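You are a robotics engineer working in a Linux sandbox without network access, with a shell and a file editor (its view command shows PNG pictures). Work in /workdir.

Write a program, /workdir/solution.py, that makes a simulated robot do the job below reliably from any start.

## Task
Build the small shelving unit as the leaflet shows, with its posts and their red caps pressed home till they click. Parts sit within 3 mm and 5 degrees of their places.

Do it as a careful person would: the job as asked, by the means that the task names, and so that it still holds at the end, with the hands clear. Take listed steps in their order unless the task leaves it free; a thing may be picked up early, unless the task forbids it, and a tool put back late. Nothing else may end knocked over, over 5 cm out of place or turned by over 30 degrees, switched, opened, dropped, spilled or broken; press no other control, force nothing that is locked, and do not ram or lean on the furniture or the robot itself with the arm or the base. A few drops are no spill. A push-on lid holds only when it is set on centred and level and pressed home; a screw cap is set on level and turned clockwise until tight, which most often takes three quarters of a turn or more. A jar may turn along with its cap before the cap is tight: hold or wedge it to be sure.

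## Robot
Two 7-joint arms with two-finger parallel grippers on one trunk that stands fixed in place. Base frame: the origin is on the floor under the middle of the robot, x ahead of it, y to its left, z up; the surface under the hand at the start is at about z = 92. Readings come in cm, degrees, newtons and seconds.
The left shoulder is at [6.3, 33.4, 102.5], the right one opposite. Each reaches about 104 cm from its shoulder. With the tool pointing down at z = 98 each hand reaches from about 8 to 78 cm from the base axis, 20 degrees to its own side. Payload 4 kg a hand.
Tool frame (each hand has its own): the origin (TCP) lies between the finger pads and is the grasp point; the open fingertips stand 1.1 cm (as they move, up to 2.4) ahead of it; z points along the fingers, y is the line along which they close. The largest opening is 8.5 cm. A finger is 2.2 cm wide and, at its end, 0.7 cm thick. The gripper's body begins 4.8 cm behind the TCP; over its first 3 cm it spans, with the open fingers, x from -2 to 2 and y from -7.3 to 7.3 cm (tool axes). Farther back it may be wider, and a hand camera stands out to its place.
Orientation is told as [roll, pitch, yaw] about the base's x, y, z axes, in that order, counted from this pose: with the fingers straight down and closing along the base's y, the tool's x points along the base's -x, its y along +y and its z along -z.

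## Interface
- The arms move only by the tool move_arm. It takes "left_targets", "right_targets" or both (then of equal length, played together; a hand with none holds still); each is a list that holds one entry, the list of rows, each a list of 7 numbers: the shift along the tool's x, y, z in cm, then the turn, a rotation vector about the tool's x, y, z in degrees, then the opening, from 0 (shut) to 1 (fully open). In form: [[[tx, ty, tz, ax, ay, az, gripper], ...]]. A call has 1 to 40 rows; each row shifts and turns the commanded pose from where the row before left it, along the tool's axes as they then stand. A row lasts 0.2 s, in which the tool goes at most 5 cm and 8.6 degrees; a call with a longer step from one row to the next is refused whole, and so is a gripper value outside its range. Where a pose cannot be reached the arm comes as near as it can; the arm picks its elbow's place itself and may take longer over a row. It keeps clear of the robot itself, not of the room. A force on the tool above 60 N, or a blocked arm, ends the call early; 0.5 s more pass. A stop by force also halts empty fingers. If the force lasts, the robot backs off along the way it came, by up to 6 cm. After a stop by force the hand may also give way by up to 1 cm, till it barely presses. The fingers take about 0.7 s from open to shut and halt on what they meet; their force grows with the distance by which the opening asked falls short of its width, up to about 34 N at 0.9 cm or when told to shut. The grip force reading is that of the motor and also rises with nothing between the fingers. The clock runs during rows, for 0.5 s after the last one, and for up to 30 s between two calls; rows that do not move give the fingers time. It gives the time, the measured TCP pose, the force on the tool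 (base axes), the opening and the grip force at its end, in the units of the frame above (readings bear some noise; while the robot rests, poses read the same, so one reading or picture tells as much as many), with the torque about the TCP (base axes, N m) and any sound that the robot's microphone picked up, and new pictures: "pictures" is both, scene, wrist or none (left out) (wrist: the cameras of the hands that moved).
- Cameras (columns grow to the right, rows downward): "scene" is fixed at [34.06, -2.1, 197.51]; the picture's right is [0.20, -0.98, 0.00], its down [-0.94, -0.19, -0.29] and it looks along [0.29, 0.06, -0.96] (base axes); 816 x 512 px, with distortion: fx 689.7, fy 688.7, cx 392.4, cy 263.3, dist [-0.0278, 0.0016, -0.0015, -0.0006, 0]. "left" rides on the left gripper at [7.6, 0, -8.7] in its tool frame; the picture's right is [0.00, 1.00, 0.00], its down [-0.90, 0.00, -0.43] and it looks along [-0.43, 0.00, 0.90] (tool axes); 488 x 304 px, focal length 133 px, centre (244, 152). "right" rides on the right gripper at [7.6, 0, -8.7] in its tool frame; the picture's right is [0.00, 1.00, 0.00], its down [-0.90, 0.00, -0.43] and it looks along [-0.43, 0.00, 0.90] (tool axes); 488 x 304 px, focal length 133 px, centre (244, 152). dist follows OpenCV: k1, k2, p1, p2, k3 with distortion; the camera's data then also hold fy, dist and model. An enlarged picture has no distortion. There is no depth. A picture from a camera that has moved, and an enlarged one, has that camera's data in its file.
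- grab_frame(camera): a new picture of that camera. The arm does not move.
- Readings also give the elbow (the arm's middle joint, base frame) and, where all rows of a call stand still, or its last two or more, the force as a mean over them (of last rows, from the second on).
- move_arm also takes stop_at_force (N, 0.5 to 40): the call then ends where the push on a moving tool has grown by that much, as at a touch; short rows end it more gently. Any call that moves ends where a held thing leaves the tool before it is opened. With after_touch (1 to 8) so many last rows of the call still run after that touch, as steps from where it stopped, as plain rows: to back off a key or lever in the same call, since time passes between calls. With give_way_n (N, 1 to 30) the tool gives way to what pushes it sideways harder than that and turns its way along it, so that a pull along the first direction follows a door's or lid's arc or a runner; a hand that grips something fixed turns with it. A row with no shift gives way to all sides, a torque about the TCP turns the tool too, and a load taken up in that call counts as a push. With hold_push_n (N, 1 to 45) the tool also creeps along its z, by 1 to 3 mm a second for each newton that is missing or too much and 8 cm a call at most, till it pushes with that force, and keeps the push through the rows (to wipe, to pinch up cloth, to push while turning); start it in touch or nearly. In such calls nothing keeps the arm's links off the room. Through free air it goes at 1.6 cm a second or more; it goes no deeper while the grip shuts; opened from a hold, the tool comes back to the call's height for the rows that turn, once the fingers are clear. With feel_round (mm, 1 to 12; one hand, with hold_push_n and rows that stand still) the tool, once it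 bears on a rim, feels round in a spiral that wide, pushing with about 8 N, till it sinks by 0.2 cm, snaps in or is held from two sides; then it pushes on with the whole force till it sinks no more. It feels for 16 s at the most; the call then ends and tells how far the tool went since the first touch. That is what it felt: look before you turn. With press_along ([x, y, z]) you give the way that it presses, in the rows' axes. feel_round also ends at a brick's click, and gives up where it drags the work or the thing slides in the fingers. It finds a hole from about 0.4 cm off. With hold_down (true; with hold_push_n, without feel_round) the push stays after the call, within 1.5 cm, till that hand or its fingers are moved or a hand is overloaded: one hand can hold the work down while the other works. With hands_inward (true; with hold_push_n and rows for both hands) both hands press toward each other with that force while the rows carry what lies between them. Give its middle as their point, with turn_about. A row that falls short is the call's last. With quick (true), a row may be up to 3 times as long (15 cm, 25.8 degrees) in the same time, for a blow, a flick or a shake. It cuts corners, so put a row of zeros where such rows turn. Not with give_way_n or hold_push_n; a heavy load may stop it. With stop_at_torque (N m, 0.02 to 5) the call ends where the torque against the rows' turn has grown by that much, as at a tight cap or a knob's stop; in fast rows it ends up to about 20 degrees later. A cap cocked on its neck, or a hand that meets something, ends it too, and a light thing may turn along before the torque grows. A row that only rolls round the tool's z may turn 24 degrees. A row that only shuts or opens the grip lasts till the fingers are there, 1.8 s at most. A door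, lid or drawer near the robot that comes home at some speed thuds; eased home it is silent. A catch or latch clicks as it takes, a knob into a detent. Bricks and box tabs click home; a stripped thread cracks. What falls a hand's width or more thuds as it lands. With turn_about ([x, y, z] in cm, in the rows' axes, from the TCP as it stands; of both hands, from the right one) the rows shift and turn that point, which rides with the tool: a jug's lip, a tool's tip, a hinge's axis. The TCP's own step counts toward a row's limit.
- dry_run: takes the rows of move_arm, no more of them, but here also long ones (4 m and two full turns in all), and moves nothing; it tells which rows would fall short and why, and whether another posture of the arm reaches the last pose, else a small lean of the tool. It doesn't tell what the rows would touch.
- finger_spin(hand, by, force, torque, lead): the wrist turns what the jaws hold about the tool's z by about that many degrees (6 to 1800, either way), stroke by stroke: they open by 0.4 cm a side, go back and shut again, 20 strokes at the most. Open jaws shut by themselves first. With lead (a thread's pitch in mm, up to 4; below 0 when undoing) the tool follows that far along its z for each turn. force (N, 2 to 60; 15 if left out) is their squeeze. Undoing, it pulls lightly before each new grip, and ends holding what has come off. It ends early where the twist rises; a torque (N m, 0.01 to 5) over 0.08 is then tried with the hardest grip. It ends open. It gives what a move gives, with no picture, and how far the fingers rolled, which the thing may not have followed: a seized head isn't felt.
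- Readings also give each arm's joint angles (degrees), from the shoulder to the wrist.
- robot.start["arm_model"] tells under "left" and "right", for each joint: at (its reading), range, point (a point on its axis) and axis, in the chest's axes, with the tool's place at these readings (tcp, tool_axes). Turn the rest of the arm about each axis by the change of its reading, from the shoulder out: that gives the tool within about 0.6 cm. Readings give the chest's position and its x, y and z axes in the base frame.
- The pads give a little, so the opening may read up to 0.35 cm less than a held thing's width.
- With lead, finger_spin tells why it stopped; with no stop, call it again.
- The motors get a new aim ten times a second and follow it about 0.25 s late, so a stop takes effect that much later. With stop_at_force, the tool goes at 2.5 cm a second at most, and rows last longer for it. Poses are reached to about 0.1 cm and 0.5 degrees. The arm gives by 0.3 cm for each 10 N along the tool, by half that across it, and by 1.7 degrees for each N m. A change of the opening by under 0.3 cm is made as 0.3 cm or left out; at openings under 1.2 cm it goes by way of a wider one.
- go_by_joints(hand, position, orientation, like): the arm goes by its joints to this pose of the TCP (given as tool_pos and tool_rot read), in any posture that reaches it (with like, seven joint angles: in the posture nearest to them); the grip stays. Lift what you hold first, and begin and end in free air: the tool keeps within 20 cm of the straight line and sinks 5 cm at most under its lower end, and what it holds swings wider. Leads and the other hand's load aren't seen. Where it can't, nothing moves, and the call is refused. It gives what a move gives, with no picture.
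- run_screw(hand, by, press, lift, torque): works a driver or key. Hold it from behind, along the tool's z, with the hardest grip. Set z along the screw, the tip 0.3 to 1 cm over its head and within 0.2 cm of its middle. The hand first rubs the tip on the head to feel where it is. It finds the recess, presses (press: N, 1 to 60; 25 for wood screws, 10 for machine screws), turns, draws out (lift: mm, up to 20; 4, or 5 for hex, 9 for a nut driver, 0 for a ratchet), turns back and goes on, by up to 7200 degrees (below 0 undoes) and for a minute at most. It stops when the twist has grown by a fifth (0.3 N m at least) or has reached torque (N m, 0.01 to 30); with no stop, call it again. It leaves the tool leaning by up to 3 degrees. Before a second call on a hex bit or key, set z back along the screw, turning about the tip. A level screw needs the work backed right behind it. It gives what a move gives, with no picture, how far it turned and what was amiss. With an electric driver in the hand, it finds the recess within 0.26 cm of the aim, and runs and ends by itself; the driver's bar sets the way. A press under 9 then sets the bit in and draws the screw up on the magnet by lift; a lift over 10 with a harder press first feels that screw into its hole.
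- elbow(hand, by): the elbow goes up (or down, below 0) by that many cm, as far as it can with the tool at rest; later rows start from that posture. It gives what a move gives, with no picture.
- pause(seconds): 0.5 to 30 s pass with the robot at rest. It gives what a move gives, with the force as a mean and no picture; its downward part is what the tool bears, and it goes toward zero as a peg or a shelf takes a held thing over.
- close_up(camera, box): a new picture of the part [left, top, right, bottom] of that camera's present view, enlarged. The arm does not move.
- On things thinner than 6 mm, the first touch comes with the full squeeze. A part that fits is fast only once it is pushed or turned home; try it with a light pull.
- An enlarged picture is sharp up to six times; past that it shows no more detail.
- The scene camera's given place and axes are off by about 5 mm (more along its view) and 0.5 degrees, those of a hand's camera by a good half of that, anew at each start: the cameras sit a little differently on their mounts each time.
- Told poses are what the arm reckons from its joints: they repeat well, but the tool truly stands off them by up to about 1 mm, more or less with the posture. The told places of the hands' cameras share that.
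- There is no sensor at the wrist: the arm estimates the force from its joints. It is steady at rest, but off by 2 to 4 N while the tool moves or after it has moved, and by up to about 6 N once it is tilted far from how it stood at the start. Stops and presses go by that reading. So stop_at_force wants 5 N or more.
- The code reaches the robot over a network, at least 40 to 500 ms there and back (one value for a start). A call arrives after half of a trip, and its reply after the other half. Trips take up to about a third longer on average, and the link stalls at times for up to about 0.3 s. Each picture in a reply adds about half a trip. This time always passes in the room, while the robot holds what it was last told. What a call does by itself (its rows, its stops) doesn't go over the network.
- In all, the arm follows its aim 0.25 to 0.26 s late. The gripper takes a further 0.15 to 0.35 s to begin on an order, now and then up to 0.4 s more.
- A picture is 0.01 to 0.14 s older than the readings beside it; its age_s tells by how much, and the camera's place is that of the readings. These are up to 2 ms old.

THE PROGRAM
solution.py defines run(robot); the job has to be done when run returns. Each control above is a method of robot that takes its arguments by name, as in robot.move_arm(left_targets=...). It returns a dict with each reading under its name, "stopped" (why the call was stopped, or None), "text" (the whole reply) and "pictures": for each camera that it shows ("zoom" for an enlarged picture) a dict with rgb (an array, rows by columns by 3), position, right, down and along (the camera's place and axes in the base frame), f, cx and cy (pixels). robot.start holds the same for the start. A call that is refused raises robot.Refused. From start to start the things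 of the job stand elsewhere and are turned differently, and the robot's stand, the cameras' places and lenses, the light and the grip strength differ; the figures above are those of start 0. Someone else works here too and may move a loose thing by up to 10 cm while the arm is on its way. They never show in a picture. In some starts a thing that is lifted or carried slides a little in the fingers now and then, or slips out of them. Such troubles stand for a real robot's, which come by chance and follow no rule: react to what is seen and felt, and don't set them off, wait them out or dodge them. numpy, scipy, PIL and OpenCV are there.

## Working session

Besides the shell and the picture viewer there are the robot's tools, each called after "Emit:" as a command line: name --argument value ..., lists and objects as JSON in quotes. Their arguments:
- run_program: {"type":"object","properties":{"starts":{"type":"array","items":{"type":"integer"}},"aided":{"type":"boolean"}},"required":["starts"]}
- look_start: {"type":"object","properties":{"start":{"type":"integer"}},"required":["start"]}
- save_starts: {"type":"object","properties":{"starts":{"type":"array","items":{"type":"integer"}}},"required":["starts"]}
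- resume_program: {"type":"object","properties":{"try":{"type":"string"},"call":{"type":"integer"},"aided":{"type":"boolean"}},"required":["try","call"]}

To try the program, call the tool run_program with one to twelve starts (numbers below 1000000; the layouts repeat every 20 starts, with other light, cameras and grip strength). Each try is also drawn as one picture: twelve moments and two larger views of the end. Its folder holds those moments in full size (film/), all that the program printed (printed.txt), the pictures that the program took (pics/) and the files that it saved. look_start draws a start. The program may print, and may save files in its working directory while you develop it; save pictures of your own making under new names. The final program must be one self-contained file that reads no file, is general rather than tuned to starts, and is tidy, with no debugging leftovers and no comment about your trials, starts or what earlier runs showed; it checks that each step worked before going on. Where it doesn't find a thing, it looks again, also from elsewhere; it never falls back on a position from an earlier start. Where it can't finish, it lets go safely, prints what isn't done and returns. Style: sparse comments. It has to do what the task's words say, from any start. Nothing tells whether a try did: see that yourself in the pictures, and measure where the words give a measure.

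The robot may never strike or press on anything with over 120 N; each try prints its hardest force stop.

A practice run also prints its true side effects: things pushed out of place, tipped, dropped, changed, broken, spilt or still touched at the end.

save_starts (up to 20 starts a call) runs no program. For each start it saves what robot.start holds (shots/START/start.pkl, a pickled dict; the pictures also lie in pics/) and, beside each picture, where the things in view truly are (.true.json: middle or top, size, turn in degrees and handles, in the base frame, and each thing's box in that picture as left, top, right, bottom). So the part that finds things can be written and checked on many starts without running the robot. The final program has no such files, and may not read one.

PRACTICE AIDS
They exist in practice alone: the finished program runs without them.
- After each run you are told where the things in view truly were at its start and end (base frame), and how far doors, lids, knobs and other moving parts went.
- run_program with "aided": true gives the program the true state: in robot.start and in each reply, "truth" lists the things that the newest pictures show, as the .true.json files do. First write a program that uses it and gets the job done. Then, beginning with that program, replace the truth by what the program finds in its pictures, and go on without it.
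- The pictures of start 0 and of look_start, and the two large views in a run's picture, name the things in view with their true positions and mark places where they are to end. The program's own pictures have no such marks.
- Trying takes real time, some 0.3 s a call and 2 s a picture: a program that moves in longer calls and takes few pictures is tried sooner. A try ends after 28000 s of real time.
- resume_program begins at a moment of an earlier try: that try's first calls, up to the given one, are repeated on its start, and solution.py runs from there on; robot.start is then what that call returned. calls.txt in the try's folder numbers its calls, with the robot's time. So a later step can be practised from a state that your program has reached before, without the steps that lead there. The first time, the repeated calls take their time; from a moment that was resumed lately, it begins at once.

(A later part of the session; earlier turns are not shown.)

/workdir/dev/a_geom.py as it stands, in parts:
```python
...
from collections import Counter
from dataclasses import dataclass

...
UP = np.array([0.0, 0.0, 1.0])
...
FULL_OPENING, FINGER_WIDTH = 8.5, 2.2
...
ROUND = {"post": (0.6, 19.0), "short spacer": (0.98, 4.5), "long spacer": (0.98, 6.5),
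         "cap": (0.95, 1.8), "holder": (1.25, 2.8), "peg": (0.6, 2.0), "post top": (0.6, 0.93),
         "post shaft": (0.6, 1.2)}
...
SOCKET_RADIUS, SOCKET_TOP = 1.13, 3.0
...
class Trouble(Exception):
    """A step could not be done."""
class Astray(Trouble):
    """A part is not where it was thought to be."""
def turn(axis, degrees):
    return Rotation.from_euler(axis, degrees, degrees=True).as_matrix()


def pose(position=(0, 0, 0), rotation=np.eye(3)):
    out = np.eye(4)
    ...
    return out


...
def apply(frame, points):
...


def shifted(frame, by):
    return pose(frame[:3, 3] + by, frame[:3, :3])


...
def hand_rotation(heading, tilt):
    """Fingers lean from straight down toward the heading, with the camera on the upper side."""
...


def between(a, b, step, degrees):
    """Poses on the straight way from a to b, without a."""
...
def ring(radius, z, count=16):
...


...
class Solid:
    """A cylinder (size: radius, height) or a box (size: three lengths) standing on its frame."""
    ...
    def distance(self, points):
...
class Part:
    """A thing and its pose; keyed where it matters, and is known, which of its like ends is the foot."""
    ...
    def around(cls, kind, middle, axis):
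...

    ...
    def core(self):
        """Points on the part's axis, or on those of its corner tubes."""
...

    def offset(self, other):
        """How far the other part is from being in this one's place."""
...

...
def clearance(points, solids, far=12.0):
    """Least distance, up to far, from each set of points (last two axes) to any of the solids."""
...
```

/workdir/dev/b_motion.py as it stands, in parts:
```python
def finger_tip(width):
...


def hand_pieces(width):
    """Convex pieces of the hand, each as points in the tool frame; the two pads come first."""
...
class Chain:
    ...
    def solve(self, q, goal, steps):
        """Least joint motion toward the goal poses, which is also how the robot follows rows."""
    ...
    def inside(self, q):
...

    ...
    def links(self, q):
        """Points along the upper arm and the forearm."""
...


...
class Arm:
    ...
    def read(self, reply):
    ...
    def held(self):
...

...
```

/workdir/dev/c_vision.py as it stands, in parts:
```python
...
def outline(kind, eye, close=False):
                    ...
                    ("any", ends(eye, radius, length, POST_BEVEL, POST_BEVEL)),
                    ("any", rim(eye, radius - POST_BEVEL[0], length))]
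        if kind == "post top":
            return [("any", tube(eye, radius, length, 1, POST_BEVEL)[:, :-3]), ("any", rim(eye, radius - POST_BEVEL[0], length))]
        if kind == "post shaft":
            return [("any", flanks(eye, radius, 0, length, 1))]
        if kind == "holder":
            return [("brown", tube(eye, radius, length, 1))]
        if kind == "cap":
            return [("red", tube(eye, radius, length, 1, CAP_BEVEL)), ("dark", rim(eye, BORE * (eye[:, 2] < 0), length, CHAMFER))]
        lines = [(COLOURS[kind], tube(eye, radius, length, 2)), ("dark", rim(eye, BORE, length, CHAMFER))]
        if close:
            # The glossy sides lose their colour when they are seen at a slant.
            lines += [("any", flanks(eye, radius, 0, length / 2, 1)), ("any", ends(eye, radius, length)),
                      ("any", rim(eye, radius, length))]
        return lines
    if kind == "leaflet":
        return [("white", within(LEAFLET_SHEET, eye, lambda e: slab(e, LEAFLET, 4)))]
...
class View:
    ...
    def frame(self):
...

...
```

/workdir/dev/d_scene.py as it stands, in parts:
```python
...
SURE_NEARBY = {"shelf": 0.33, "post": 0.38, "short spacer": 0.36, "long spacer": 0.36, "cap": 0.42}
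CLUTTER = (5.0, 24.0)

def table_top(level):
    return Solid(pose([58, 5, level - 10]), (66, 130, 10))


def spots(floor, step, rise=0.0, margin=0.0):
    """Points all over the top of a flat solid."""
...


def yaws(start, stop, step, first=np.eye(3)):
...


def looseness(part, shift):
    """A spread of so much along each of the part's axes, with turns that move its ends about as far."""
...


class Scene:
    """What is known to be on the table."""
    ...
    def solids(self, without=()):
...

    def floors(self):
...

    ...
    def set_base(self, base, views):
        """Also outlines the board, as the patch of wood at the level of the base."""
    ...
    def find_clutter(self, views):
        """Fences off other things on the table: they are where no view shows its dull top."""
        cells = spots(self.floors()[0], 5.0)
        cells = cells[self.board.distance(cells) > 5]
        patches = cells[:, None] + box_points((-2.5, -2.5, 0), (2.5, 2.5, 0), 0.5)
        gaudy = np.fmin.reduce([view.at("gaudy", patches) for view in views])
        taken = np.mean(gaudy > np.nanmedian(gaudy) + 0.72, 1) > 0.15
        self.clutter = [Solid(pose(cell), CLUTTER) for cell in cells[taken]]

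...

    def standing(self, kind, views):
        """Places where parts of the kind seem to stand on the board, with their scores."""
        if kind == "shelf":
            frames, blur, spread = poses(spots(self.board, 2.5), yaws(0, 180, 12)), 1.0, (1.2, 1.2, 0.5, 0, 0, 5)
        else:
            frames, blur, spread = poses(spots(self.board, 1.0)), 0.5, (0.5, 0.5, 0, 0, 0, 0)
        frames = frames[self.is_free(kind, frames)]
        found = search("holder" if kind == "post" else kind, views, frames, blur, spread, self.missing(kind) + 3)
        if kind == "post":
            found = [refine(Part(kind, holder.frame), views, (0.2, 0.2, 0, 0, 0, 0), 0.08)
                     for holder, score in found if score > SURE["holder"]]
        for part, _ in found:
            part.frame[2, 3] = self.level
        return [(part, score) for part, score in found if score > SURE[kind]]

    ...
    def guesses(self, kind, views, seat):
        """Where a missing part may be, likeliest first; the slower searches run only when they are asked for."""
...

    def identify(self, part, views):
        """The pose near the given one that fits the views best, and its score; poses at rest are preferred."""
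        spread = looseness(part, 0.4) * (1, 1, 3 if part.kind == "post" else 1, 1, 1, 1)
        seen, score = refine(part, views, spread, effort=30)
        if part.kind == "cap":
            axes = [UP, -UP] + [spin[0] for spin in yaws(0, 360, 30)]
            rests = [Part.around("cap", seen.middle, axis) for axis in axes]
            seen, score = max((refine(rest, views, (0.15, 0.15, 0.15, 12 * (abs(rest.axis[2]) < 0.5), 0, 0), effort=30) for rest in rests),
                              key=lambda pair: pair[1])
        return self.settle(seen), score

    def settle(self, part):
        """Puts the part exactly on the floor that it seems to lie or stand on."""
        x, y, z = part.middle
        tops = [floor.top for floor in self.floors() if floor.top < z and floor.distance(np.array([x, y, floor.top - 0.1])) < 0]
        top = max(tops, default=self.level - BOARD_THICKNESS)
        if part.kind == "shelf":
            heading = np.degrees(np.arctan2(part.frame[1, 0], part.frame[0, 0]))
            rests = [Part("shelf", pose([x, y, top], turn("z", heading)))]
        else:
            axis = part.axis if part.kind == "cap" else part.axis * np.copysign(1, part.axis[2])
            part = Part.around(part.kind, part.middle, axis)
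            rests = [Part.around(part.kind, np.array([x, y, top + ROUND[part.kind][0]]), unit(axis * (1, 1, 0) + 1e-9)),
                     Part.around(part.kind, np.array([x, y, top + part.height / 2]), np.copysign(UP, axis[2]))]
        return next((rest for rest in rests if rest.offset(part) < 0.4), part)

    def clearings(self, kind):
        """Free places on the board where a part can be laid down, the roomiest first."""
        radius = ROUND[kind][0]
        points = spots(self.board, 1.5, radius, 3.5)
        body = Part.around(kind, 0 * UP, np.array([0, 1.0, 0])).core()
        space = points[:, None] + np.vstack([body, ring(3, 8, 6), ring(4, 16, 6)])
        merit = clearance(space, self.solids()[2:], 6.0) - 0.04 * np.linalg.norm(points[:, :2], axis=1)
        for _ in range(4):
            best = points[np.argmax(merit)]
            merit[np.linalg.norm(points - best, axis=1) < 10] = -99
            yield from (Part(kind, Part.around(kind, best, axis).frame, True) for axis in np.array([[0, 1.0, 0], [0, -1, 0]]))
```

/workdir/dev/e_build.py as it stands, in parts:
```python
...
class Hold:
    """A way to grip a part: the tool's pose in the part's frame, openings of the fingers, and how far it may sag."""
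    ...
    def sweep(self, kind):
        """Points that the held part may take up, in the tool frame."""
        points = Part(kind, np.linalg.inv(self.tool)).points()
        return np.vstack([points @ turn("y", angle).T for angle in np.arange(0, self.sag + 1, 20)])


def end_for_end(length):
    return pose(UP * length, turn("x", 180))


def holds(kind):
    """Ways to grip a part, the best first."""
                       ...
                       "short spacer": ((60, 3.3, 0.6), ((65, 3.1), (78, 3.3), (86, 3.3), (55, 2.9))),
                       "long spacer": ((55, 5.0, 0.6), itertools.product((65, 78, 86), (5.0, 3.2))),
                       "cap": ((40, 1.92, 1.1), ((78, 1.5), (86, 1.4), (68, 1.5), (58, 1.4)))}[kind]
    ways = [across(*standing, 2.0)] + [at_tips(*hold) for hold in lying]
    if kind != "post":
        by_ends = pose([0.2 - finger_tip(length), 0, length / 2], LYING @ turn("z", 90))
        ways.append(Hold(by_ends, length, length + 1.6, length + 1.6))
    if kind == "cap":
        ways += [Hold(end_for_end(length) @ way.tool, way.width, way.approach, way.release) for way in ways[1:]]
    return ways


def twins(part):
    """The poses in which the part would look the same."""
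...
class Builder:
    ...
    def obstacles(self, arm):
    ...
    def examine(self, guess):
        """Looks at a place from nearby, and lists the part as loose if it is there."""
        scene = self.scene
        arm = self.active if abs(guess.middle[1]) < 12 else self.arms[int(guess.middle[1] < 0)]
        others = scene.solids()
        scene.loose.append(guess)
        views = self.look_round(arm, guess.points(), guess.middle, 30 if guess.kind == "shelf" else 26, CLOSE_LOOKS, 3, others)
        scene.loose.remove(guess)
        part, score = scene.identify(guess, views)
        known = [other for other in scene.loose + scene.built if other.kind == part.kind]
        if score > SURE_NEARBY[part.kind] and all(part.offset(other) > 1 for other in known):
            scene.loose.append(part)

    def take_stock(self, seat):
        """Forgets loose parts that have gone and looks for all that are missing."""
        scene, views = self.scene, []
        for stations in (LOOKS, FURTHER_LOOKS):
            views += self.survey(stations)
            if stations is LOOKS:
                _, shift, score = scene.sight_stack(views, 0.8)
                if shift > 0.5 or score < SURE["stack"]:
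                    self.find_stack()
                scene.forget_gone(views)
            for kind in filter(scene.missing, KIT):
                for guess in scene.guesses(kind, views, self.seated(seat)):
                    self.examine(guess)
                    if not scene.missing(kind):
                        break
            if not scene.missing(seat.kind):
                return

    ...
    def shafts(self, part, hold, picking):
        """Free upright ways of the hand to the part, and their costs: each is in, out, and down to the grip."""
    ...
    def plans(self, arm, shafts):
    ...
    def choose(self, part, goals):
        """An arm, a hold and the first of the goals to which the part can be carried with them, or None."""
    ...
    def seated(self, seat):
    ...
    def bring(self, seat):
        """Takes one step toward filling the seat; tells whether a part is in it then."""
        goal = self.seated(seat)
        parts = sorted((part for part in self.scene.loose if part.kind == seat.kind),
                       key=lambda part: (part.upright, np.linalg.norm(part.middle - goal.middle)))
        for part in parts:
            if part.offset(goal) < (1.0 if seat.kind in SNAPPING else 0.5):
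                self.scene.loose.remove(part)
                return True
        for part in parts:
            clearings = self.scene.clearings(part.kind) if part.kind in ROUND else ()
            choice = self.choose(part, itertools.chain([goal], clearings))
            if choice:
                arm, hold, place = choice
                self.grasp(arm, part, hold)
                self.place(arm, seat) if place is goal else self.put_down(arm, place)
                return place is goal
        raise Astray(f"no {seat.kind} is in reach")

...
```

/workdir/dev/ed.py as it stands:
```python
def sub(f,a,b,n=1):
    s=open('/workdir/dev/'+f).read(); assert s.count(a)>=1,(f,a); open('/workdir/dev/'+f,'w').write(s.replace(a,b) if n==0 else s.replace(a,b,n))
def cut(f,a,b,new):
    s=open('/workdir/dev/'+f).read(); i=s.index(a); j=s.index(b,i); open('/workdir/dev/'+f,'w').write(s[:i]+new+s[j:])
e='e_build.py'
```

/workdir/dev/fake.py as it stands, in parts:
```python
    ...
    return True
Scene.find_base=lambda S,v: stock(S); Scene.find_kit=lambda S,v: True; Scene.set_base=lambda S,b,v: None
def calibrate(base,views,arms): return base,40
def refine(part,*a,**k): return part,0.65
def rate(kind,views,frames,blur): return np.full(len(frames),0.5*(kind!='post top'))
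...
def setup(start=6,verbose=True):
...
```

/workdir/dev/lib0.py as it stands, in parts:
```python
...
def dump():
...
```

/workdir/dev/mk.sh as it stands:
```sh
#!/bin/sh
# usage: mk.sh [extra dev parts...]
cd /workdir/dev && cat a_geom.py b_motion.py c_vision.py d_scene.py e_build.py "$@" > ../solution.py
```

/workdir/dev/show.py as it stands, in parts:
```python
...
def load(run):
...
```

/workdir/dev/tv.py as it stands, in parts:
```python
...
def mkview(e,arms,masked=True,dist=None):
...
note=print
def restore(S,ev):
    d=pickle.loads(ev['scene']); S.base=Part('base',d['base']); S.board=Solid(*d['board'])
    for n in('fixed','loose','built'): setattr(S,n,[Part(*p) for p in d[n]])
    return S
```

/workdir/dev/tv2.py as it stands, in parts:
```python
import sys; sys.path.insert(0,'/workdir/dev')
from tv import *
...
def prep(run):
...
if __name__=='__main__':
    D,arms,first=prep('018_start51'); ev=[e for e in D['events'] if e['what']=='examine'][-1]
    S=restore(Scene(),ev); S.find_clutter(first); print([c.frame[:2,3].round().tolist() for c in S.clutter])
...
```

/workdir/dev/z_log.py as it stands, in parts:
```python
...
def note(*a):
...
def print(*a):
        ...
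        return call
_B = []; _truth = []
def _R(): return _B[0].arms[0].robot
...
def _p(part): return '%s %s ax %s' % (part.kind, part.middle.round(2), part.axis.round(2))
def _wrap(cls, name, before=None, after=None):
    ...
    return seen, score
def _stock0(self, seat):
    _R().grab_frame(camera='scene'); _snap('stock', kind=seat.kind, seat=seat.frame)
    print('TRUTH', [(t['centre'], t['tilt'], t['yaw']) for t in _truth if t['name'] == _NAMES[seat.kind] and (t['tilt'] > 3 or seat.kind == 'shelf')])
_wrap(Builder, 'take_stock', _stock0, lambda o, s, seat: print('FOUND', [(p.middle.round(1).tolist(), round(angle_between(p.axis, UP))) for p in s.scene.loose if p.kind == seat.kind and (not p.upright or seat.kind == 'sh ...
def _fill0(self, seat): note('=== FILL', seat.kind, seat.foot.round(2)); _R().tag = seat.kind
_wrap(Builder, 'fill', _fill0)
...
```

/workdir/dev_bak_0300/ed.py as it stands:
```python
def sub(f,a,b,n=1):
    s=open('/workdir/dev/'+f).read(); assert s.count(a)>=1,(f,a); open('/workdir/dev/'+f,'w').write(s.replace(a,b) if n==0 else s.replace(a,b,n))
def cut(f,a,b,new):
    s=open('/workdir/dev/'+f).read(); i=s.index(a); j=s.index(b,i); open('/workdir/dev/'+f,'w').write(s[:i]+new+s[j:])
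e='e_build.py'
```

View /workdir/pics/m.png

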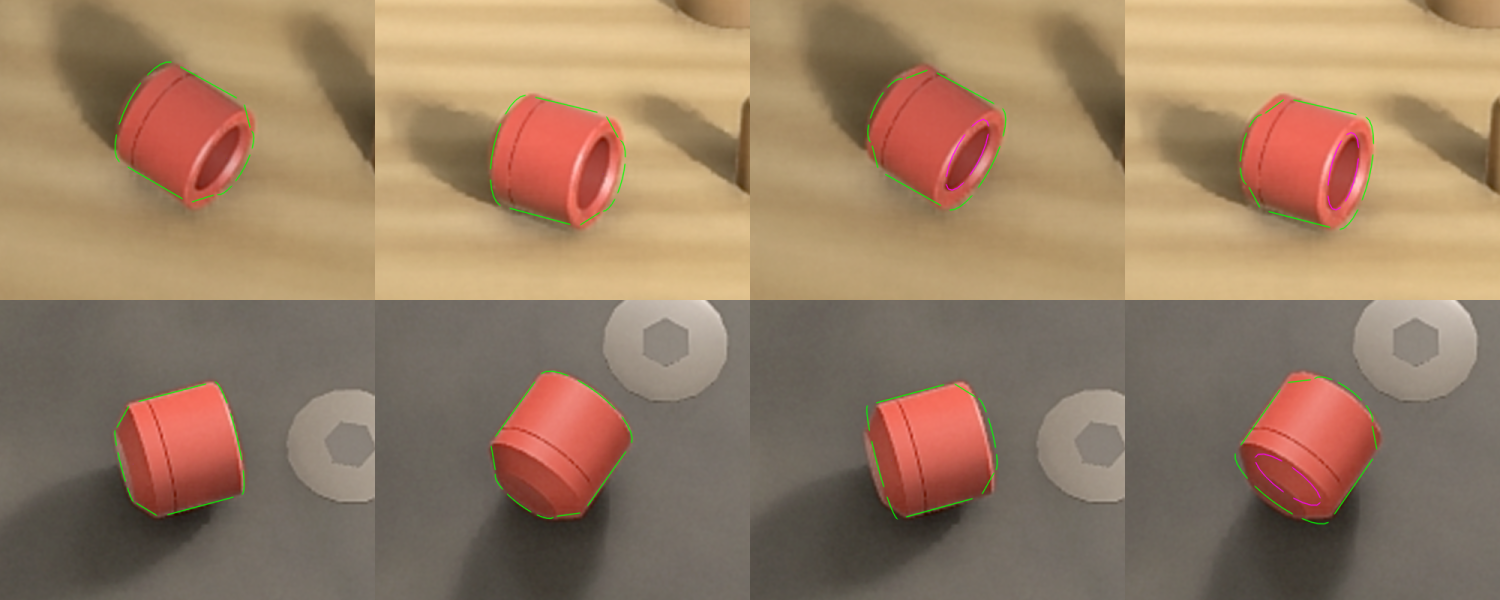

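```bash
cd /workdir/dev; export OMP_NUM_THREADS=1 OPENBLAS_NUM_THREADS=1; cat > /tmp/p2.py <<'E'
import sys; sys.path.insert(0,'/workdir/dev')
from ed import *
d='d_scene.py'
cut(d,'    def identify(self','    def settle(','''    def identify(self, part, views):
        """The pose near the given one that fits the views best, and its score."""
        spread = looseness(part, 0.4) * (1, 1, 3 if part.kind == "post" else 1, 1, 1, 1)
        seen, score = refine(part, views, spread, effort=30)
        if part.kind == "cap":
            # It looks much the same whichever way it lies, but for its bore.
            fits = [refine(Part.around("cap", seen.middle, axis), views, (0.15, 0.15, 0.15, swivel, 0, 0), effort=30)
                    for axis, swivel in [(UP, 0), (-UP, 0)] + [(spin[0], 15) for spin in yaws(0, 360, 40)]]
            bores = rate("socket", views, np.array([cap.frame @ end_for_end(SOCKET_TOP) for cap, _ in fits]), 0.04)
            seen, score = fits[np.argmax(0.3 * bores + [score for _, score in fits])]
        return self.settle(seen), score

''')
sub(e,'''def end_for_end(length):
    return pose(UP * length, turn("x", 180))


''','')
sub('a_geom.py','''def shifted(frame''','''def end_for_end(length):
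    return pose(UP * length, turn("x", 180))


def shifted(frame''')
E
python /tmp/p2.py;  cat > /tmp/t44.py <<'E'
import sys; sys.path.insert(0,'/workdir/dev')
from tv2 import *
_r=rate
def rate2(kind,*a):
    o=_r(kind,*a); print(kind,o); return o
import tv; tv.rate=rate2
for run,k,ns in(('018_start51',-1,(524,526)),('018_start48',3,(519,521)),('018_start51',0,range(444,460))):
    D,arms,first=prep(run); ev=[e for e in D['events'] if e['what']=='examine'][k]
    V=[mkview(x,arms,dist=26) for x in D['log'] if x['n'] in ns][:3]; del D
    S=restore(Scene(),ev); p,s=S.identify(Part('cap',ev['frame']),V); print(p.middle,p.axis,s)
    if k==-1: pickle.dump(p.frame,open('/tmp/cap.pkl','wb'))
E
timeout 500 python /tmp/t44.py; cat > /tmp/t45.py <<'E'
import sys; args=sys.argv[1:]; sys.argv=sys.argv[:1]; __name__='x'
exec(open('/workdir/dev/fake.py').read())
sys.path.insert(0,'/workdir/dev'); from show import load
src=open('/workdir/dev/tv.py').read(); exec(src[src.index('def restore'):])
R,B=setup(6,False)
E=load('018_start51')['events']; ev=[e for e in E if e['what']=='examine'][-1]; seat=[Part(e['kind'],e['seat']) for e in E if e['what']=='stock'][-1]
S=restore(B.scene,ev); part=Part('cap',pickle.load(open('/tmp/cap.pkl','rb'))); S.loose.append(part); goal=B.seated(seat); t=time.time()
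c=B.choose(part,itertools.chain([goal],S.clearings(part.kind)))
print(part.middle,part.axis,'->',c and (c[0].side,c[1].tool[:3,3],c[1].tool[:3,2],c[2] is goal,c[2].middle,c[2].axis),round(time.time()-t))
print([len(B.shafts(part,h,True)[0]) for h in holds('cap')])
E
cd /tmp; timeout 300 python /tmp/t45.py
```

```text
socket [ 0.05  0.09  0.54 -0.02 -0.02 -0.02 -0.02 -0.06  0.54  0.54  0.54]
[65.65 -7.27 94.12] [0.42 0.91 0.  ] 0.6153138194765363
socket [-0.04 -0.2  -0.01 -0.01 -0.01 -0.02 -0.02 -0.02 -0.02  0.   -0.  ]
[28.87 -1.29 92.88] [0.89 0.46 0.  ] 0.6881501561119443
socket [-0.01 -0.13 -0.03 -0.03 -0.01 -0.01  0.01  0.01  0.01 -0.04 -0.03]
[59.35 -5.39 94.07] [0. 0. 1.] 0.6371989365546934Traceback (most recent call last):
  File "/tmp/t45.py", line 5, in <module>
    R,B=setup(6,False)
        ~~~~~^^^^^^^^^
  File "<string>", line 36, in setup
  File "e_build", line 182, in prepare
  File "d_scene", line 87, in find_clutter
AttributeError: 'FV' object has no attribute 'at'
```

```bash
cd /workdir/dev; export OMP_NUM_THREADS=1 OPENBLAS_NUM_THREADS=1; python - <<'E'
from ed import *
sub('fake.py','Scene.find_base=lambda','''def _clutter(S,v): S.clutter=[Solid(pose([x,y,92]),CLUTTER) for x,y in [[25.0, -60.0], [30.0, -60.0], [30.0, 55.0], [30.0, 60.0], [34.0, 50.0], [34.0, 55.0], [34.0, 60.0], [34.0, 65.0], [39.0, -60.0], [39.0, -55.0], [39.0, 55.0], [39.0, 60.0], [44.0, -60.0],[44,-55],[30,-55],[62,-60]]]
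Scene.find_clutter=_clutter
Scene.find_base=lambda''')
E
cd /tmp; timeout 300 python /tmp/t45.py; cat > /tmp/t46.py <<'E'
import sys; sys.path.insert(0,'/workdir/dev')
from tv2 import *
for run in ['015_start40','016_start42','016_start45','017_start47','018_start48']:
    D,arms,first=prep(run); S=Scene(); S.base=Part('base',pose([62,8,93.2],turn('z',90))); S.set_base(S.base,first); S.find_clutter(first); print(run,' '.join('%.0f,%.0f'%tuple(c.frame[:2,3]) for c in S.clutter))
E
timeout 200 python /tmp/t46.py; grep -h -A12 '"raisin box"\|"rice cake\|"can of' /workdir/shots/6/pics/*right*.true.json | tr -d ' \n' | cut -c1-900
```

```text
[65.7 -7.3 94.1] [0.4 0.9 0. ] -> ('right', array([-1.8, -0. , -0.4]), array([0.9, 0. , 0.4]), False, array([ 52.1, -11.5,  94.1]), array([0., 1., 0.])) 7
[0, 0, 0, 0, 0, 3, 1, 1, 1, 1, 2]
015_start40 25,-60 30,-60 30,55 30,60 34,50 34,55 34,60 34,65 39,-60 39,-55 39,55 39,60 44,-60 44,-55
016_start42 25,-60 25,-55 30,-60 30,-55 30,55 30,60 34,60 34,65 39,-60 39,-55 39,60 44,-60 44,-55
016_start45 25,-60 30,-60 30,55 30,60 34,50 34,55 34,60 34,65 39,-60 39,-55 39,60 44,-60 44,-55
017_start47 25,-60 30,-60 30,55 30,60 34,50 34,55 34,60 34,65 39,-60 39,-55 39,55 39,60 44,-60 44,-55
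018_start48 25,-60 30,-60 30,55 30,60 30,70 34,50 34,55 34,60 34,65 39,-60 39,-55 39,55 39,60 44,-60
```

```bash
cd /workdir/dev; export OMP_NUM_THREADS=1 OPENBLAS_NUM_THREADS=1; python - <<'E'
from ed import *
d='d_scene.py'
sub(d,'CLUTTER = (5.0, 24.0)','CLUTTER = (7.0, 24.0)')
sub(d,'+ 0.72, 1) > 0.15','+ 0.72, 1) > 0.07')
sub(d,'pose([58, 5, level - 10]), (66, 130, 10)','pose([58, 2.5, level - 10]), (66, 135, 10)')
E
cd /tmp; timeout 200 python /tmp/t46.py; cat > /tmp/t47.py <<'E'
import sys; args=sys.argv[1:]; sys.argv=sys.argv[:1]; __name__='x'
exec(open('/workdir/dev/fake.py').read())
sys.path.insert(0,'/workdir/dev'); from show import load
src=open('/workdir/dev/tv.py').read(); exec(src[src.index('def restore'):])
R,B=setup(6,False)
E=load('017_start47')['events']; ev=[e for e in E if e['what']=='examine' and abs(e['frame'][2,2])<0.5][-1]; seat=[Part(e['kind'],e['seat']) for e in E if e['what']=='stock'][-1]
S=restore(B.scene,ev); part=S.settle(Part('post',ev['frame'])); print(part.middle,part.axis); S.loose.append(part)
pickle.dump((ev,seat.frame),open('/tmp/lane.pkl','wb'))
others=S.solids([part]); radius=0.6
lifts = np.arange(0, 31, 1.5)[:, None, None] * UP
for angle in (86,68,56,40):
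  out=[]
  for height in np.arange(6,18.6,0.8):
    reach = (radius - 0.12 - FINGER_WIDTH / 2 * np.cos(np.radians(angle))) / np.sin(np.radians(angle)); depth=finger_tip(1.2)-reach
    rot=hand_rotation(0,angle); tool=pose(UP*height-rot[:,2]*depth,rot)
    tools=twins(part)@tool; tools = tools[(tools[:, 2, 2] < 0.1) & (tools[:, 0, 2] > -0.6) & (np.abs(tools[:, 2, 1]) < 0.2)]
    pieces=hand_pieces(2.3); pads,body=np.vstack(pieces[:2]+hand_pieces(1.2)[:2]),np.vstack(pieces[2:])
    r=[(clearance(apply(t,pads)+lifts[:8]+UP*0.2,others,1.0).min(),clearance(apply(t,body)+lifts,others,3).min()) for t in tools]
    b=max(r,key=lambda x:min(x[0]+0.2,x[1])); out.append('%.1f:%.1f/%.1f'%(height,*b))
  print(angle,' '.join(out))
E
timeout 300 python /tmp/t47.py
```

```text
015_start40 25,-65 25,-60 25,60 25,70 30,-65 30,-60 30,55 30,60 30,70 34,-60 34,50 34,55 34,60 34,65 34,70 39,-60 39,-55 39,55 39,60 44,-60 44,-55 58,-65 63,-65 67,-65
016_start42 25,-65 25,-60 25,-55 25,60 30,-65 30,-60 30,-55 30,55 30,60 30,70 34,-60 34,-55 34,50 34,55 34,60 34,65 34,70 39,-60 39,-55 39,55 39,60 44,-60 44,-55 44,-50 58,-65 63,-65 67,-65
016_start45 25,-65 25,-60 25,60 30,-65 30,-60 30,55 30,60 34,50 34,55 34,60 34,65 39,-60 39,-55 39,55 39,60 44,-65 44,-60 44,-55 58,-65 63,-65 67,-65
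017_start47 25,-65 25,-60 25,60 30,-65 30,-60 30,55 30,60 34,-60 34,50 34,55 34,60 34,65 34,70 39,-60 39,-55 39,55 39,60 44,-65 44,-60 44,-55 58,-65 63,-65 67,-65
018_start48 25,-65 25,-60 25,60 25,70 30,-65 30,-60 30,55 30,60 30,70 34,-60 34,50 34,55 34,60 34,65 34,70 39,-60 39,-55 39,55 39,60 44,-60 58,-65 63,-65 67,-65
[ 62.1 -23.6  93.8] [ 0.2 -1.   0. ]
86 6.0:0.3/0.0 6.8:-0.1/0.0 7.6:0.1/0.0 8.4:-0.4/0.0 9.2:-0.7/0.0 10.0:-0.7/0.0 10.8:-0.2/0.0 11.6:0.3/0.0 12.4:0.3/0.0 13.2:0.2/0.0 14.0:-0.2/0.0 14.8:-0.2/0.0 15.6:-0.2/0.0 16.4:-0.3/0.0 17.2:0.2/0.0 18.0:0.3/0.0
68 6.0:-0.1/0.0 6.8:-0.1/0.0 7.6:-0.3/0.0 8.4:-0.8/0.0 9.2:-0.8/0.0 10.0:-0.7/0.0 10.8:-0.2/0.0 11.6:0.3/0.0 12.4:-0.1/0.0 13.2:0.0/0.0 14.0:-0.3/0.0 14.8:-0.4/0.0 15.6:-0.4/0.0 16.4:-0.1/0.0 17.2:0.3/0.0 18.0:0.0/1.0
56 6.0:-0.1/0.0 6.8:-0.5/0.0 7.6:-0.7/0.0 8.4:-0.8/0.0 9.2:-0.7/0.0 10.0:-0.5/0.0 10.8:0.0/0.0 11.6:-0.0/0.0 12.4:0.0/0.0 13.2:-0.2/0.0 14.0:-0.3/0.0 14.8:-0.4/0.0 15.6:-0.2/0.0 16.4:0.2/0.0 17.2:0.0/1.0 18.0:0.3/1.0
40 6.0:-0.8/0.0 6.8:-0.7/0.0 7.6:-0.8/0.0 8.4:-0.8/0.0 9.2:-0.5/0.0 10.0:-0.1/0.0 10.8:-0.2/0.0 11.6:0.0/0.0 12.4:-0.1/0.0 13.2:-0.3/0.0 14.0:-0.2/0.0 14.8:-0.1/0.0 15.6:0.1/0.0 16.4:0.0/0.0 17.2:0.0/0.0 18.0:0.0/0.0
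```

```bash
cd /tmp; export OMP_NUM_THREADS=1 OPENBLAS_NUM_THREADS=1; sed -i 's/others,3)/others,3.0)/' t47.py; timeout 300 python /tmp/t47.py
```

```text
[ 62.1 -23.6  93.8] [ 0.2 -1.   0. ]
86 6.0:0.0/0.1 6.8:0.0/0.0 7.6:-0.6/-0.4 8.4:-0.6/-0.4 9.2:-0.7/-0.5 10.0:-0.7/-0.6 10.8:-0.3/-0.5 11.6:0.0/-0.1 12.4:0.0/0.1 13.2:0.0/0.2 14.0:-0.1/-0.1 14.8:-0.7/0.2 15.6:-0.5/-0.0 16.4:-0.3/-0.4 17.2:0.2/-0.5 18.0:-0.3/-0.0
68 6.0:0.0/-0.2 6.8:-0.7/-0.2 7.6:-0.7/-0.4 8.4:-0.8/-0.6 9.2:-0.8/-0.2 10.0:-0.7/-0.4 10.8:-0.2/0.2 11.6:-0.4/0.2 12.4:0.0/-0.1 13.2:-0.4/-0.2 14.0:-0.7/-0.1 14.8:-0.4/-0.3 15.6:-0.4/-0.4 16.4:-0.1/-0.1 17.2:0.0/0.5 18.0:0.3/0.6
56 6.0:-0.7/-0.2 6.8:-0.7/-0.3 7.6:-0.8/-0.5 8.4:-0.8/-0.6 9.2:-0.7/-0.4 10.0:-0.7/-0.2 10.8:-0.8/-0.2 11.6:-0.2/-0.3 12.4:-0.3/-0.3 13.2:-0.8/0.1 14.0:-0.4/-0.3 14.8:-0.4/-0.4 15.6:-0.3/-0.1 16.4:0.0/0.8 17.2:0.3/0.8 18.0:0.3/1.5
40 6.0:-0.9/-0.6 6.8:-0.8/-0.6 7.6:-0.8/-0.2 8.4:-0.8/-0.4 9.2:-0.7/-0.5 10.0:-0.1/-0.5 10.8:-0.4/-0.4 11.6:-0.4/-0.4 12.4:-0.7/-0.0 13.2:-0.4/-0.4 14.0:-0.4/-0.1 14.8:-0.4/0.1 15.6:-0.0/0.5 16.4:0.0/0.7 17.2:0.0/0.2 18.0:0.0/-0.3
```

```bash
cd /tmp; export OMP_NUM_THREADS=1 OPENBLAS_NUM_THREADS=1; cat > /tmp/t48.py <<'E'
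import sys; args=sys.argv[1:]; sys.argv=sys.argv[:1]; __name__='x'
exec(open('/workdir/dev/fake.py').read())
sys.path.insert(0,'/workdir/dev')
src=open('/workdir/dev/tv.py').read(); exec(src[src.index('def restore'):])
R,B=setup(6,False)
ev,seat=pickle.load(open('/tmp/lane.pkl','rb'))
S=restore(B.scene,ev); part=S.settle(Part('post',ev['frame'])); S.loose.append(part)
print([(p.kind,p.middle) for p in S.loose+S.built if p.kind=='post'])
for h in holds('post')[-5:]:
    sh=B.shafts(part,h,True); print(h.tool[:3,3],h.sag,len(sh[0]),[len(B.plans(a,sh)) for a in B.arms],[[f[2,3].round() for f in p[:2]] for p in sh[0]])
    if sh[0]:
        for c in S.clearings('post'):
            s2=B.shafts(c,h,False); print('  ',c.middle,c.axis,len(s2[0]),[len(B.plans(a,s2)) for a in B.arms])
E
timeout 300 python /tmp/t48.py
```

```text
[('post', array([ 62.1, -23.6,  93.8])), ('post', array([ 67. ,  17. , 103.5])), ('post', array([ 67. ,  -1. , 103.5])), ('post', array([ 57. ,  17. , 103.5]))]
[-2.   0.  15.4] 80 0 [0, 0] []
[-2.   0.  17.9] 80 0 [0, 0] []
[-2.1  0.  16.2] 60 0 [0, 0] []
[-2.1  0.  18.7] 60 1 [0, 0] [[np.float64(108.0), np.float64(118.0)]]
   [ 82.  -27.4  93.8] [0. 1. 0.] 0 [0, 0]
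   [ 82.  -27.4  93.8] [ 0. -1.  0.] 3 [0, 0]
   [80.5 43.9 93.8] [0. 1. 0.] 3 [0, 0]
   [80.5 43.9 93.8] [ 0. -1.  0.] 0 [0, 0]
   [ 92.4 -22.9  93.8] [0. 1. 0.] 0 [0, 0]
   [ 92.4 -22.9  93.8] [ 0. -1.  0.] 0 [0, 0]
   [90.9 39.4 93.8] [0. 1. 0.] 0 [0, 0]
   [90.9 39.4 93.8] [ 0. -1.  0.] 0 [0, 0]
[-1.9  0.  20. ] 40 0 [0, 0] []
```

```bash
cd /workdir/dev; export OMP_NUM_THREADS=1 OPENBLAS_NUM_THREADS=1; cat > /tmp/p3.py <<'E'
import sys; sys.path.insert(0,'/workdir/dev')
from ed import *
d='d_scene.py'
cut(d,'''        """Free places on the board where''','''        for _ in range(4):
            best''','''        """Free places where a part can be laid down, the roomiest first."""
        radius, table = ROUND[kind][0], spots(self.floors()[0], 1.5, 0, 12)
        points = np.vstack([spots(self.board, 1.5, 0, 3.5), table[self.board.distance(table) > 11]]) + UP * radius
        body = Part.around(kind, 0 * UP, np.array([0, 1.0, 0])).core()
        space = points[:, None] + np.vstack([body, ring(3, 8, 6), ring(4, 16, 6)])
        merit = clearance(space, self.solids()[2:], 6.0) - 0.05 * np.linalg.norm(points[:, :2] - (50, 0), axis=1)
''')
sub(e,'''    if kind == "cap":
        ways += [''','''    ways += [replace(way, tool=way.tool @ pose(rotation=turn("z", 180))) for way in ways if way.sag]
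    if kind == "cap":
        ways += [''')
sub(e,'''Hold(end_for_end(length) @ way.tool, way.width, way.approach, way.release) for way in ways[1:]]''','''replace(way, tool=end_for_end(length) @ way.tool) for way in ways[1:]]''')
sub('a_geom.py','import dataclass','import dataclass, replace')
sub(e,'''        return np.vstack([points @ turn("y", angle).T for angle in np.arange(0, self.sag + 1, 20)])''','''        way = np.sign(self.tool[2, 0])
        return np.vstack([points @ turn("y", way * angle).T for angle in np.arange(0, self.sag + 1, 20)])''')
# known parts are not examined again, unreachable ones are
sub(e,'''                for guess in scene.guesses(kind, views, self.seated(seat)):
                    self.examine(guess)
''','''                for guess in scene.guesses(kind, views, self.seated(seat)):
                    if scene.is_new(guess):
                        self.examine(guess)
''')
sub(e,'''        known = [other for other in scene.loose + scene.built if other.kind == part.kind]
        if score > SURE_NEARBY[part.kind] and all(part.offset(other) > 1 for other in known):
''','''        if score > SURE_NEARBY[part.kind] and scene.is_new(part):
''')
sub(d,'''    def standing(''','''    def is_new(self, part):
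        return all(part.offset(other) > 1.2 for other in self.loose + self.built if other.kind == part.kind)

    def standing(''')
sub(e,'''        raise Astray(f"no {seat.kind} is in reach")''','''        self.scene.loose = [part for part in self.scene.loose if part not in parts]
        raise Astray(f"no {seat.kind} is in reach")''')
sub('z_log.py','''def _stock0(self, seat):
''','''def _stock0(self, seat):
    _stocks.append(seat)
    if _time.process_time() > 1100 or sum(s is seat for s in _stocks) > 3: raise Trouble('dev limit')
''')
sub('z_log.py','_B = []; _truth = []','_B = []; _truth = []; _stocks = []')
sub('z_log.py','''def _fill0(''','''_wrap(Scene, 'find_clutter', after=lambda o, s, v: note('clutter', len(s.clutter)))
def _fill0(''')
E
python /tmp/p3.py; cat > y_drop.py <<'E'


_DROP = dict(KINDS)
_rng = []; _due = [None]; _seen = [None]; _cpu = [0]; _dropped = Counter()
def _rand():
    if not _rng: _rng.append(np.random.default_rng(int(_R().start['pictures']['scene']['rgb'].astype(np.int64).sum()) + SEED))
    return _rng[0]
_read = Arm.read
def _rd(self, reply):
    _cpu[0] = _time.process_time(); _read(self, reply)
Arm.read = _rd
def _left(arm):
    if arm.load is None or not _B: return None
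    now = _R().last['time'] + _time.process_time() - _cpu[0]
    if arm.source is not _seen[0]:
        _seen[0] = arm.source; tag = len(_B[0].scene.built)
        go = _dropped[tag] < REPEAT and arm.source.upright and _rand().random() < _DROP.get(arm.load.kind, 0)
        _due[0] = now + _rand().uniform(1, 9) if go else None
        _dropped[tag] += bool(go)
    return None if _due[0] is None else _due[0] - now
_line, _swing = Arm.line, Arm.swing
def _drop(self, way, k):
    _due[0] = None; kind = self.load.kind; print('DROP', _p(self.held())); self.load = None
    self.opening = (self.width + 1.2) / FULL_OPENING
    _line(self, way[min(k + 5, len(way) - 1)], 1.5)
    self.robot.pause(seconds=1)
    raise Astray(f'the {kind} was dropped')
def _l(self, goal, step=3.0, **o):
    t = _left(self); way = between(self.aim, goal, min(step, 1.5), 4.0); T = 0.2 * len(between(self.aim, goal, step, 7.0)) + 0.5
    if t is None or t > T or o: return _line(self, goal, step, **o)
    k = int(max(t, 0) / T * len(way))
    if k: _line(self, way[k - 1], step)
    _drop(self, way, k)
def _s(self, goal, q):
    t = _left(self); T = 2.6
    if t is None or t > T: return _swing(self, goal, q)
    way = between(self.frame, goal, 1.5, 4.0); k = int(max(t, 0) / T * len(way))
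    if k: _swing(self, way[k - 1], self.q + (q - self.q) * k / len(way))
    _drop(self, way, k)
Arm.line, Arm.swing = _l, _s
_wrap(Builder, 'measure_load', lambda s, arm: _due.__setitem__(0, None))
_seats = Builder.seats
Builder.seats = lambda self: _seats(self)[:LAST]
E
cat > inj.sh <<'E'
#!/bin/sh
# usage: inj.sh KINDS LAST SEED REPEAT
cd /workdir/dev && sed "s/KINDS/$1/; s/LAST/$2/; s/SEED/$3/; s/REPEAT/${4:-1}/" y_drop.py > /tmp/y_drop.py && ./mk.sh z_log.py /tmp/y_drop.py
E
cd /tmp; timeout 400 python /tmp/t48.py | cut -c1-150; timeout 100 python /tmp/t45.py; timeout 200 python /workdir/dev/fake.py 6 2>&1 | grep -c legs
```

```text
[('post', array([ 62.1, -23.6,  93.8])), ('post', array([ 67. ,  17. , 103.5])), ('post', array([ 67. ,  -1. , 103.5])), ('post', array([ 57. ,  17. ,
[-2.   0.  15.4] 80 0 [0, 0] []
[-2.   0.  17.9] 80 0 [0, 0] []
[-2.1  0.  16.2] 60 0 [0, 0] []
[-2.1  0.  18.7] 60 1 [0, 0] [[np.float64(106.0), np.float64(118.0)]]
   [37.  -0.5 92.6] [0. 1. 0.] 1 [10, 0]
   [37.  -0.5 92.6] [ 0. -1.  0.] 1 [0, 10]
   [37.  10.  92.6] [0. 1. 0.] 1 [10, 0]
   [37.  10.  92.6] [ 0. -1.  0.] 1 [0, 10]
   [ 37.  -11.   92.6] [0. 1. 0.] 1 [10, 0]
   [ 37.  -11.   92.6] [ 0. -1.  0.] 1 [0, 10]
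   [37.  20.5 92.6] [0. 1. 0.] 0 [0, 0]
   [37.  20.5 92.6] [ 0. -1.  0.] 1 [9, 10]
[-1.9  0.  20. ] 40 0 [0, 0] []
[65.7 -7.3 94.1] [0.4 0.9 0. ] -> ('right', array([-1.8, -0. , -0.4]), array([0.9, 0. , 0.4]), False, array([ 52.1, -11.5,  94.1]), array([0., 1., 0.])) 6
[0, 0, 0, 0, 0, 3, 1, 1, 1, 1, 2]
18
```

```bash
cd /tmp; export OMP_NUM_THREADS=1 OPENBLAS_NUM_THREADS=1; cat > /tmp/t49.py <<'E'
exec(open('/tmp/t48.py').read().split("print([(p.kind")[0])
arm=B.arms[1]
for h in holds('post'):
    sh=B.shafts(part,h,True)
    if not sh[0]: continue
    path=np.array(sh[0][0]); print(path[-1][:3,:].round(2).tolist(),path[:,2,3])
    q=np.array([[az,30,sw,85,roll,65,0] for az in(-30,0,30) for sw in(-55,0,55) for roll in(-60,60)],float)
    q=(arm.chain.solve(q,path[0],25)[0]+180)%360-180
    for k in range(len(path)):
        q,miss=arm.chain.solve(q,path[k],4); room=clearance(arm.chain.links(q),B.obstacles(arm))-6
        print(k,'in',arm.chain.inside(q).sum(),'miss',(miss<0.2).sum(),'room',room.max().round(1),q[9])
print(arm.chain.range.tolist())
E
timeout 300 python /tmp/t49.py
```

```text
[[0.13, -0.99, -0.08, 63.51], [-0.86, -0.15, 0.49, -32.67], [-0.5, -0.0, -0.87, 95.92]] [107.9 118.4 118.4 112.8 107.2 101.5  95.9]
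0 in 12 miss 18 room 6.0 [-17.5  47.  -11.1  37.5 -21.1 105.  -75.9]
1 in 0 miss 0 room 5.8 [-13.   61.2 -11.6 -13.4 -26.7 137.6 -93.9]
2 in 0 miss 0 room 3.8 [-13.7  58.9  -9.7  -8.1 -28.  134.9 -92.3]
3 in 0 miss 18 room 6.0 [-12.1  69.  -10.3 -23.5 -30.3 139.7 -96.1]
4 in 1 miss 18 room 6.0 [-10.5  79.7 -11.1 -39.6 -31.9 144.9 -99.1]
5 in 1 miss 18 room 6.0 [ -9.7  88.1 -11.4 -49.6 -32.5 146.7 -99.4]
6 in 1 miss 18 room 2.8 [ -9.4  95.5 -11.1 -56.7 -32.8 146.7 -98.4]
[[-0.13, 0.99, -0.08, 63.51], [0.86, 0.15, 0.49, -32.67], [0.5, 0.0, -0.87, 95.92]] [106.4 118.4 118.4 112.8 107.2 101.5  95.9]
0 in 16 miss 18 room 6.0 [-25.   49.8 -35.8  40.1  -3.2 100.5  97.3]
1 in 0 miss 0 room 4.3 [-12.4  57.6 -34.4  -4.6  -1.6 132.9  89.2]
2 in 0 miss 0 room 4.5 [-12.   57.3 -36.7  -4.3   0.7 132.6  89.5]
3 in 0 miss 18 room 6.0 [ -7.3  68.  -33.8 -24.3   1.7 141.2  93.1]
4 in 0 miss 18 room 6.0 [ -4.   77.8 -31.9 -40.3   2.2 147.2  96.4]
5 in 0 miss 18 room 5.9 [ -2.4  85.9 -30.8 -50.2   1.9 149.4  99.2]
6 in 0 miss 18 room 2.8 [ -1.6  93.2 -30.1 -57.3   1.3 149.7 101.7]
[[-175.0, 175.0], [-126.0, 126.0], [-175.0, 175.0], [2.0, 145.0], [-175.0, 175.0], [-117.0, 117.0], [-175.0, 175.0]]
```

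```bash
cd /workdir/dev; python - <<'E'
from ed import *
sub(e,'''    ways += [replace(way, tool=way.tool @ pose(rotation=turn("z", 180))) for way in ways if way.sag]
''','')
sub(e,'''        way = np.sign(self.tool[2, 0])
''','')
sub(e,'turn("y", way * angle)','turn("y", angle)')
E
./inj.sh '{"shelf":0.9,"cap":0.5,"long spacer":0.2,"short spacer":0.2}' 18 0 1
```

```text
(no output)
```

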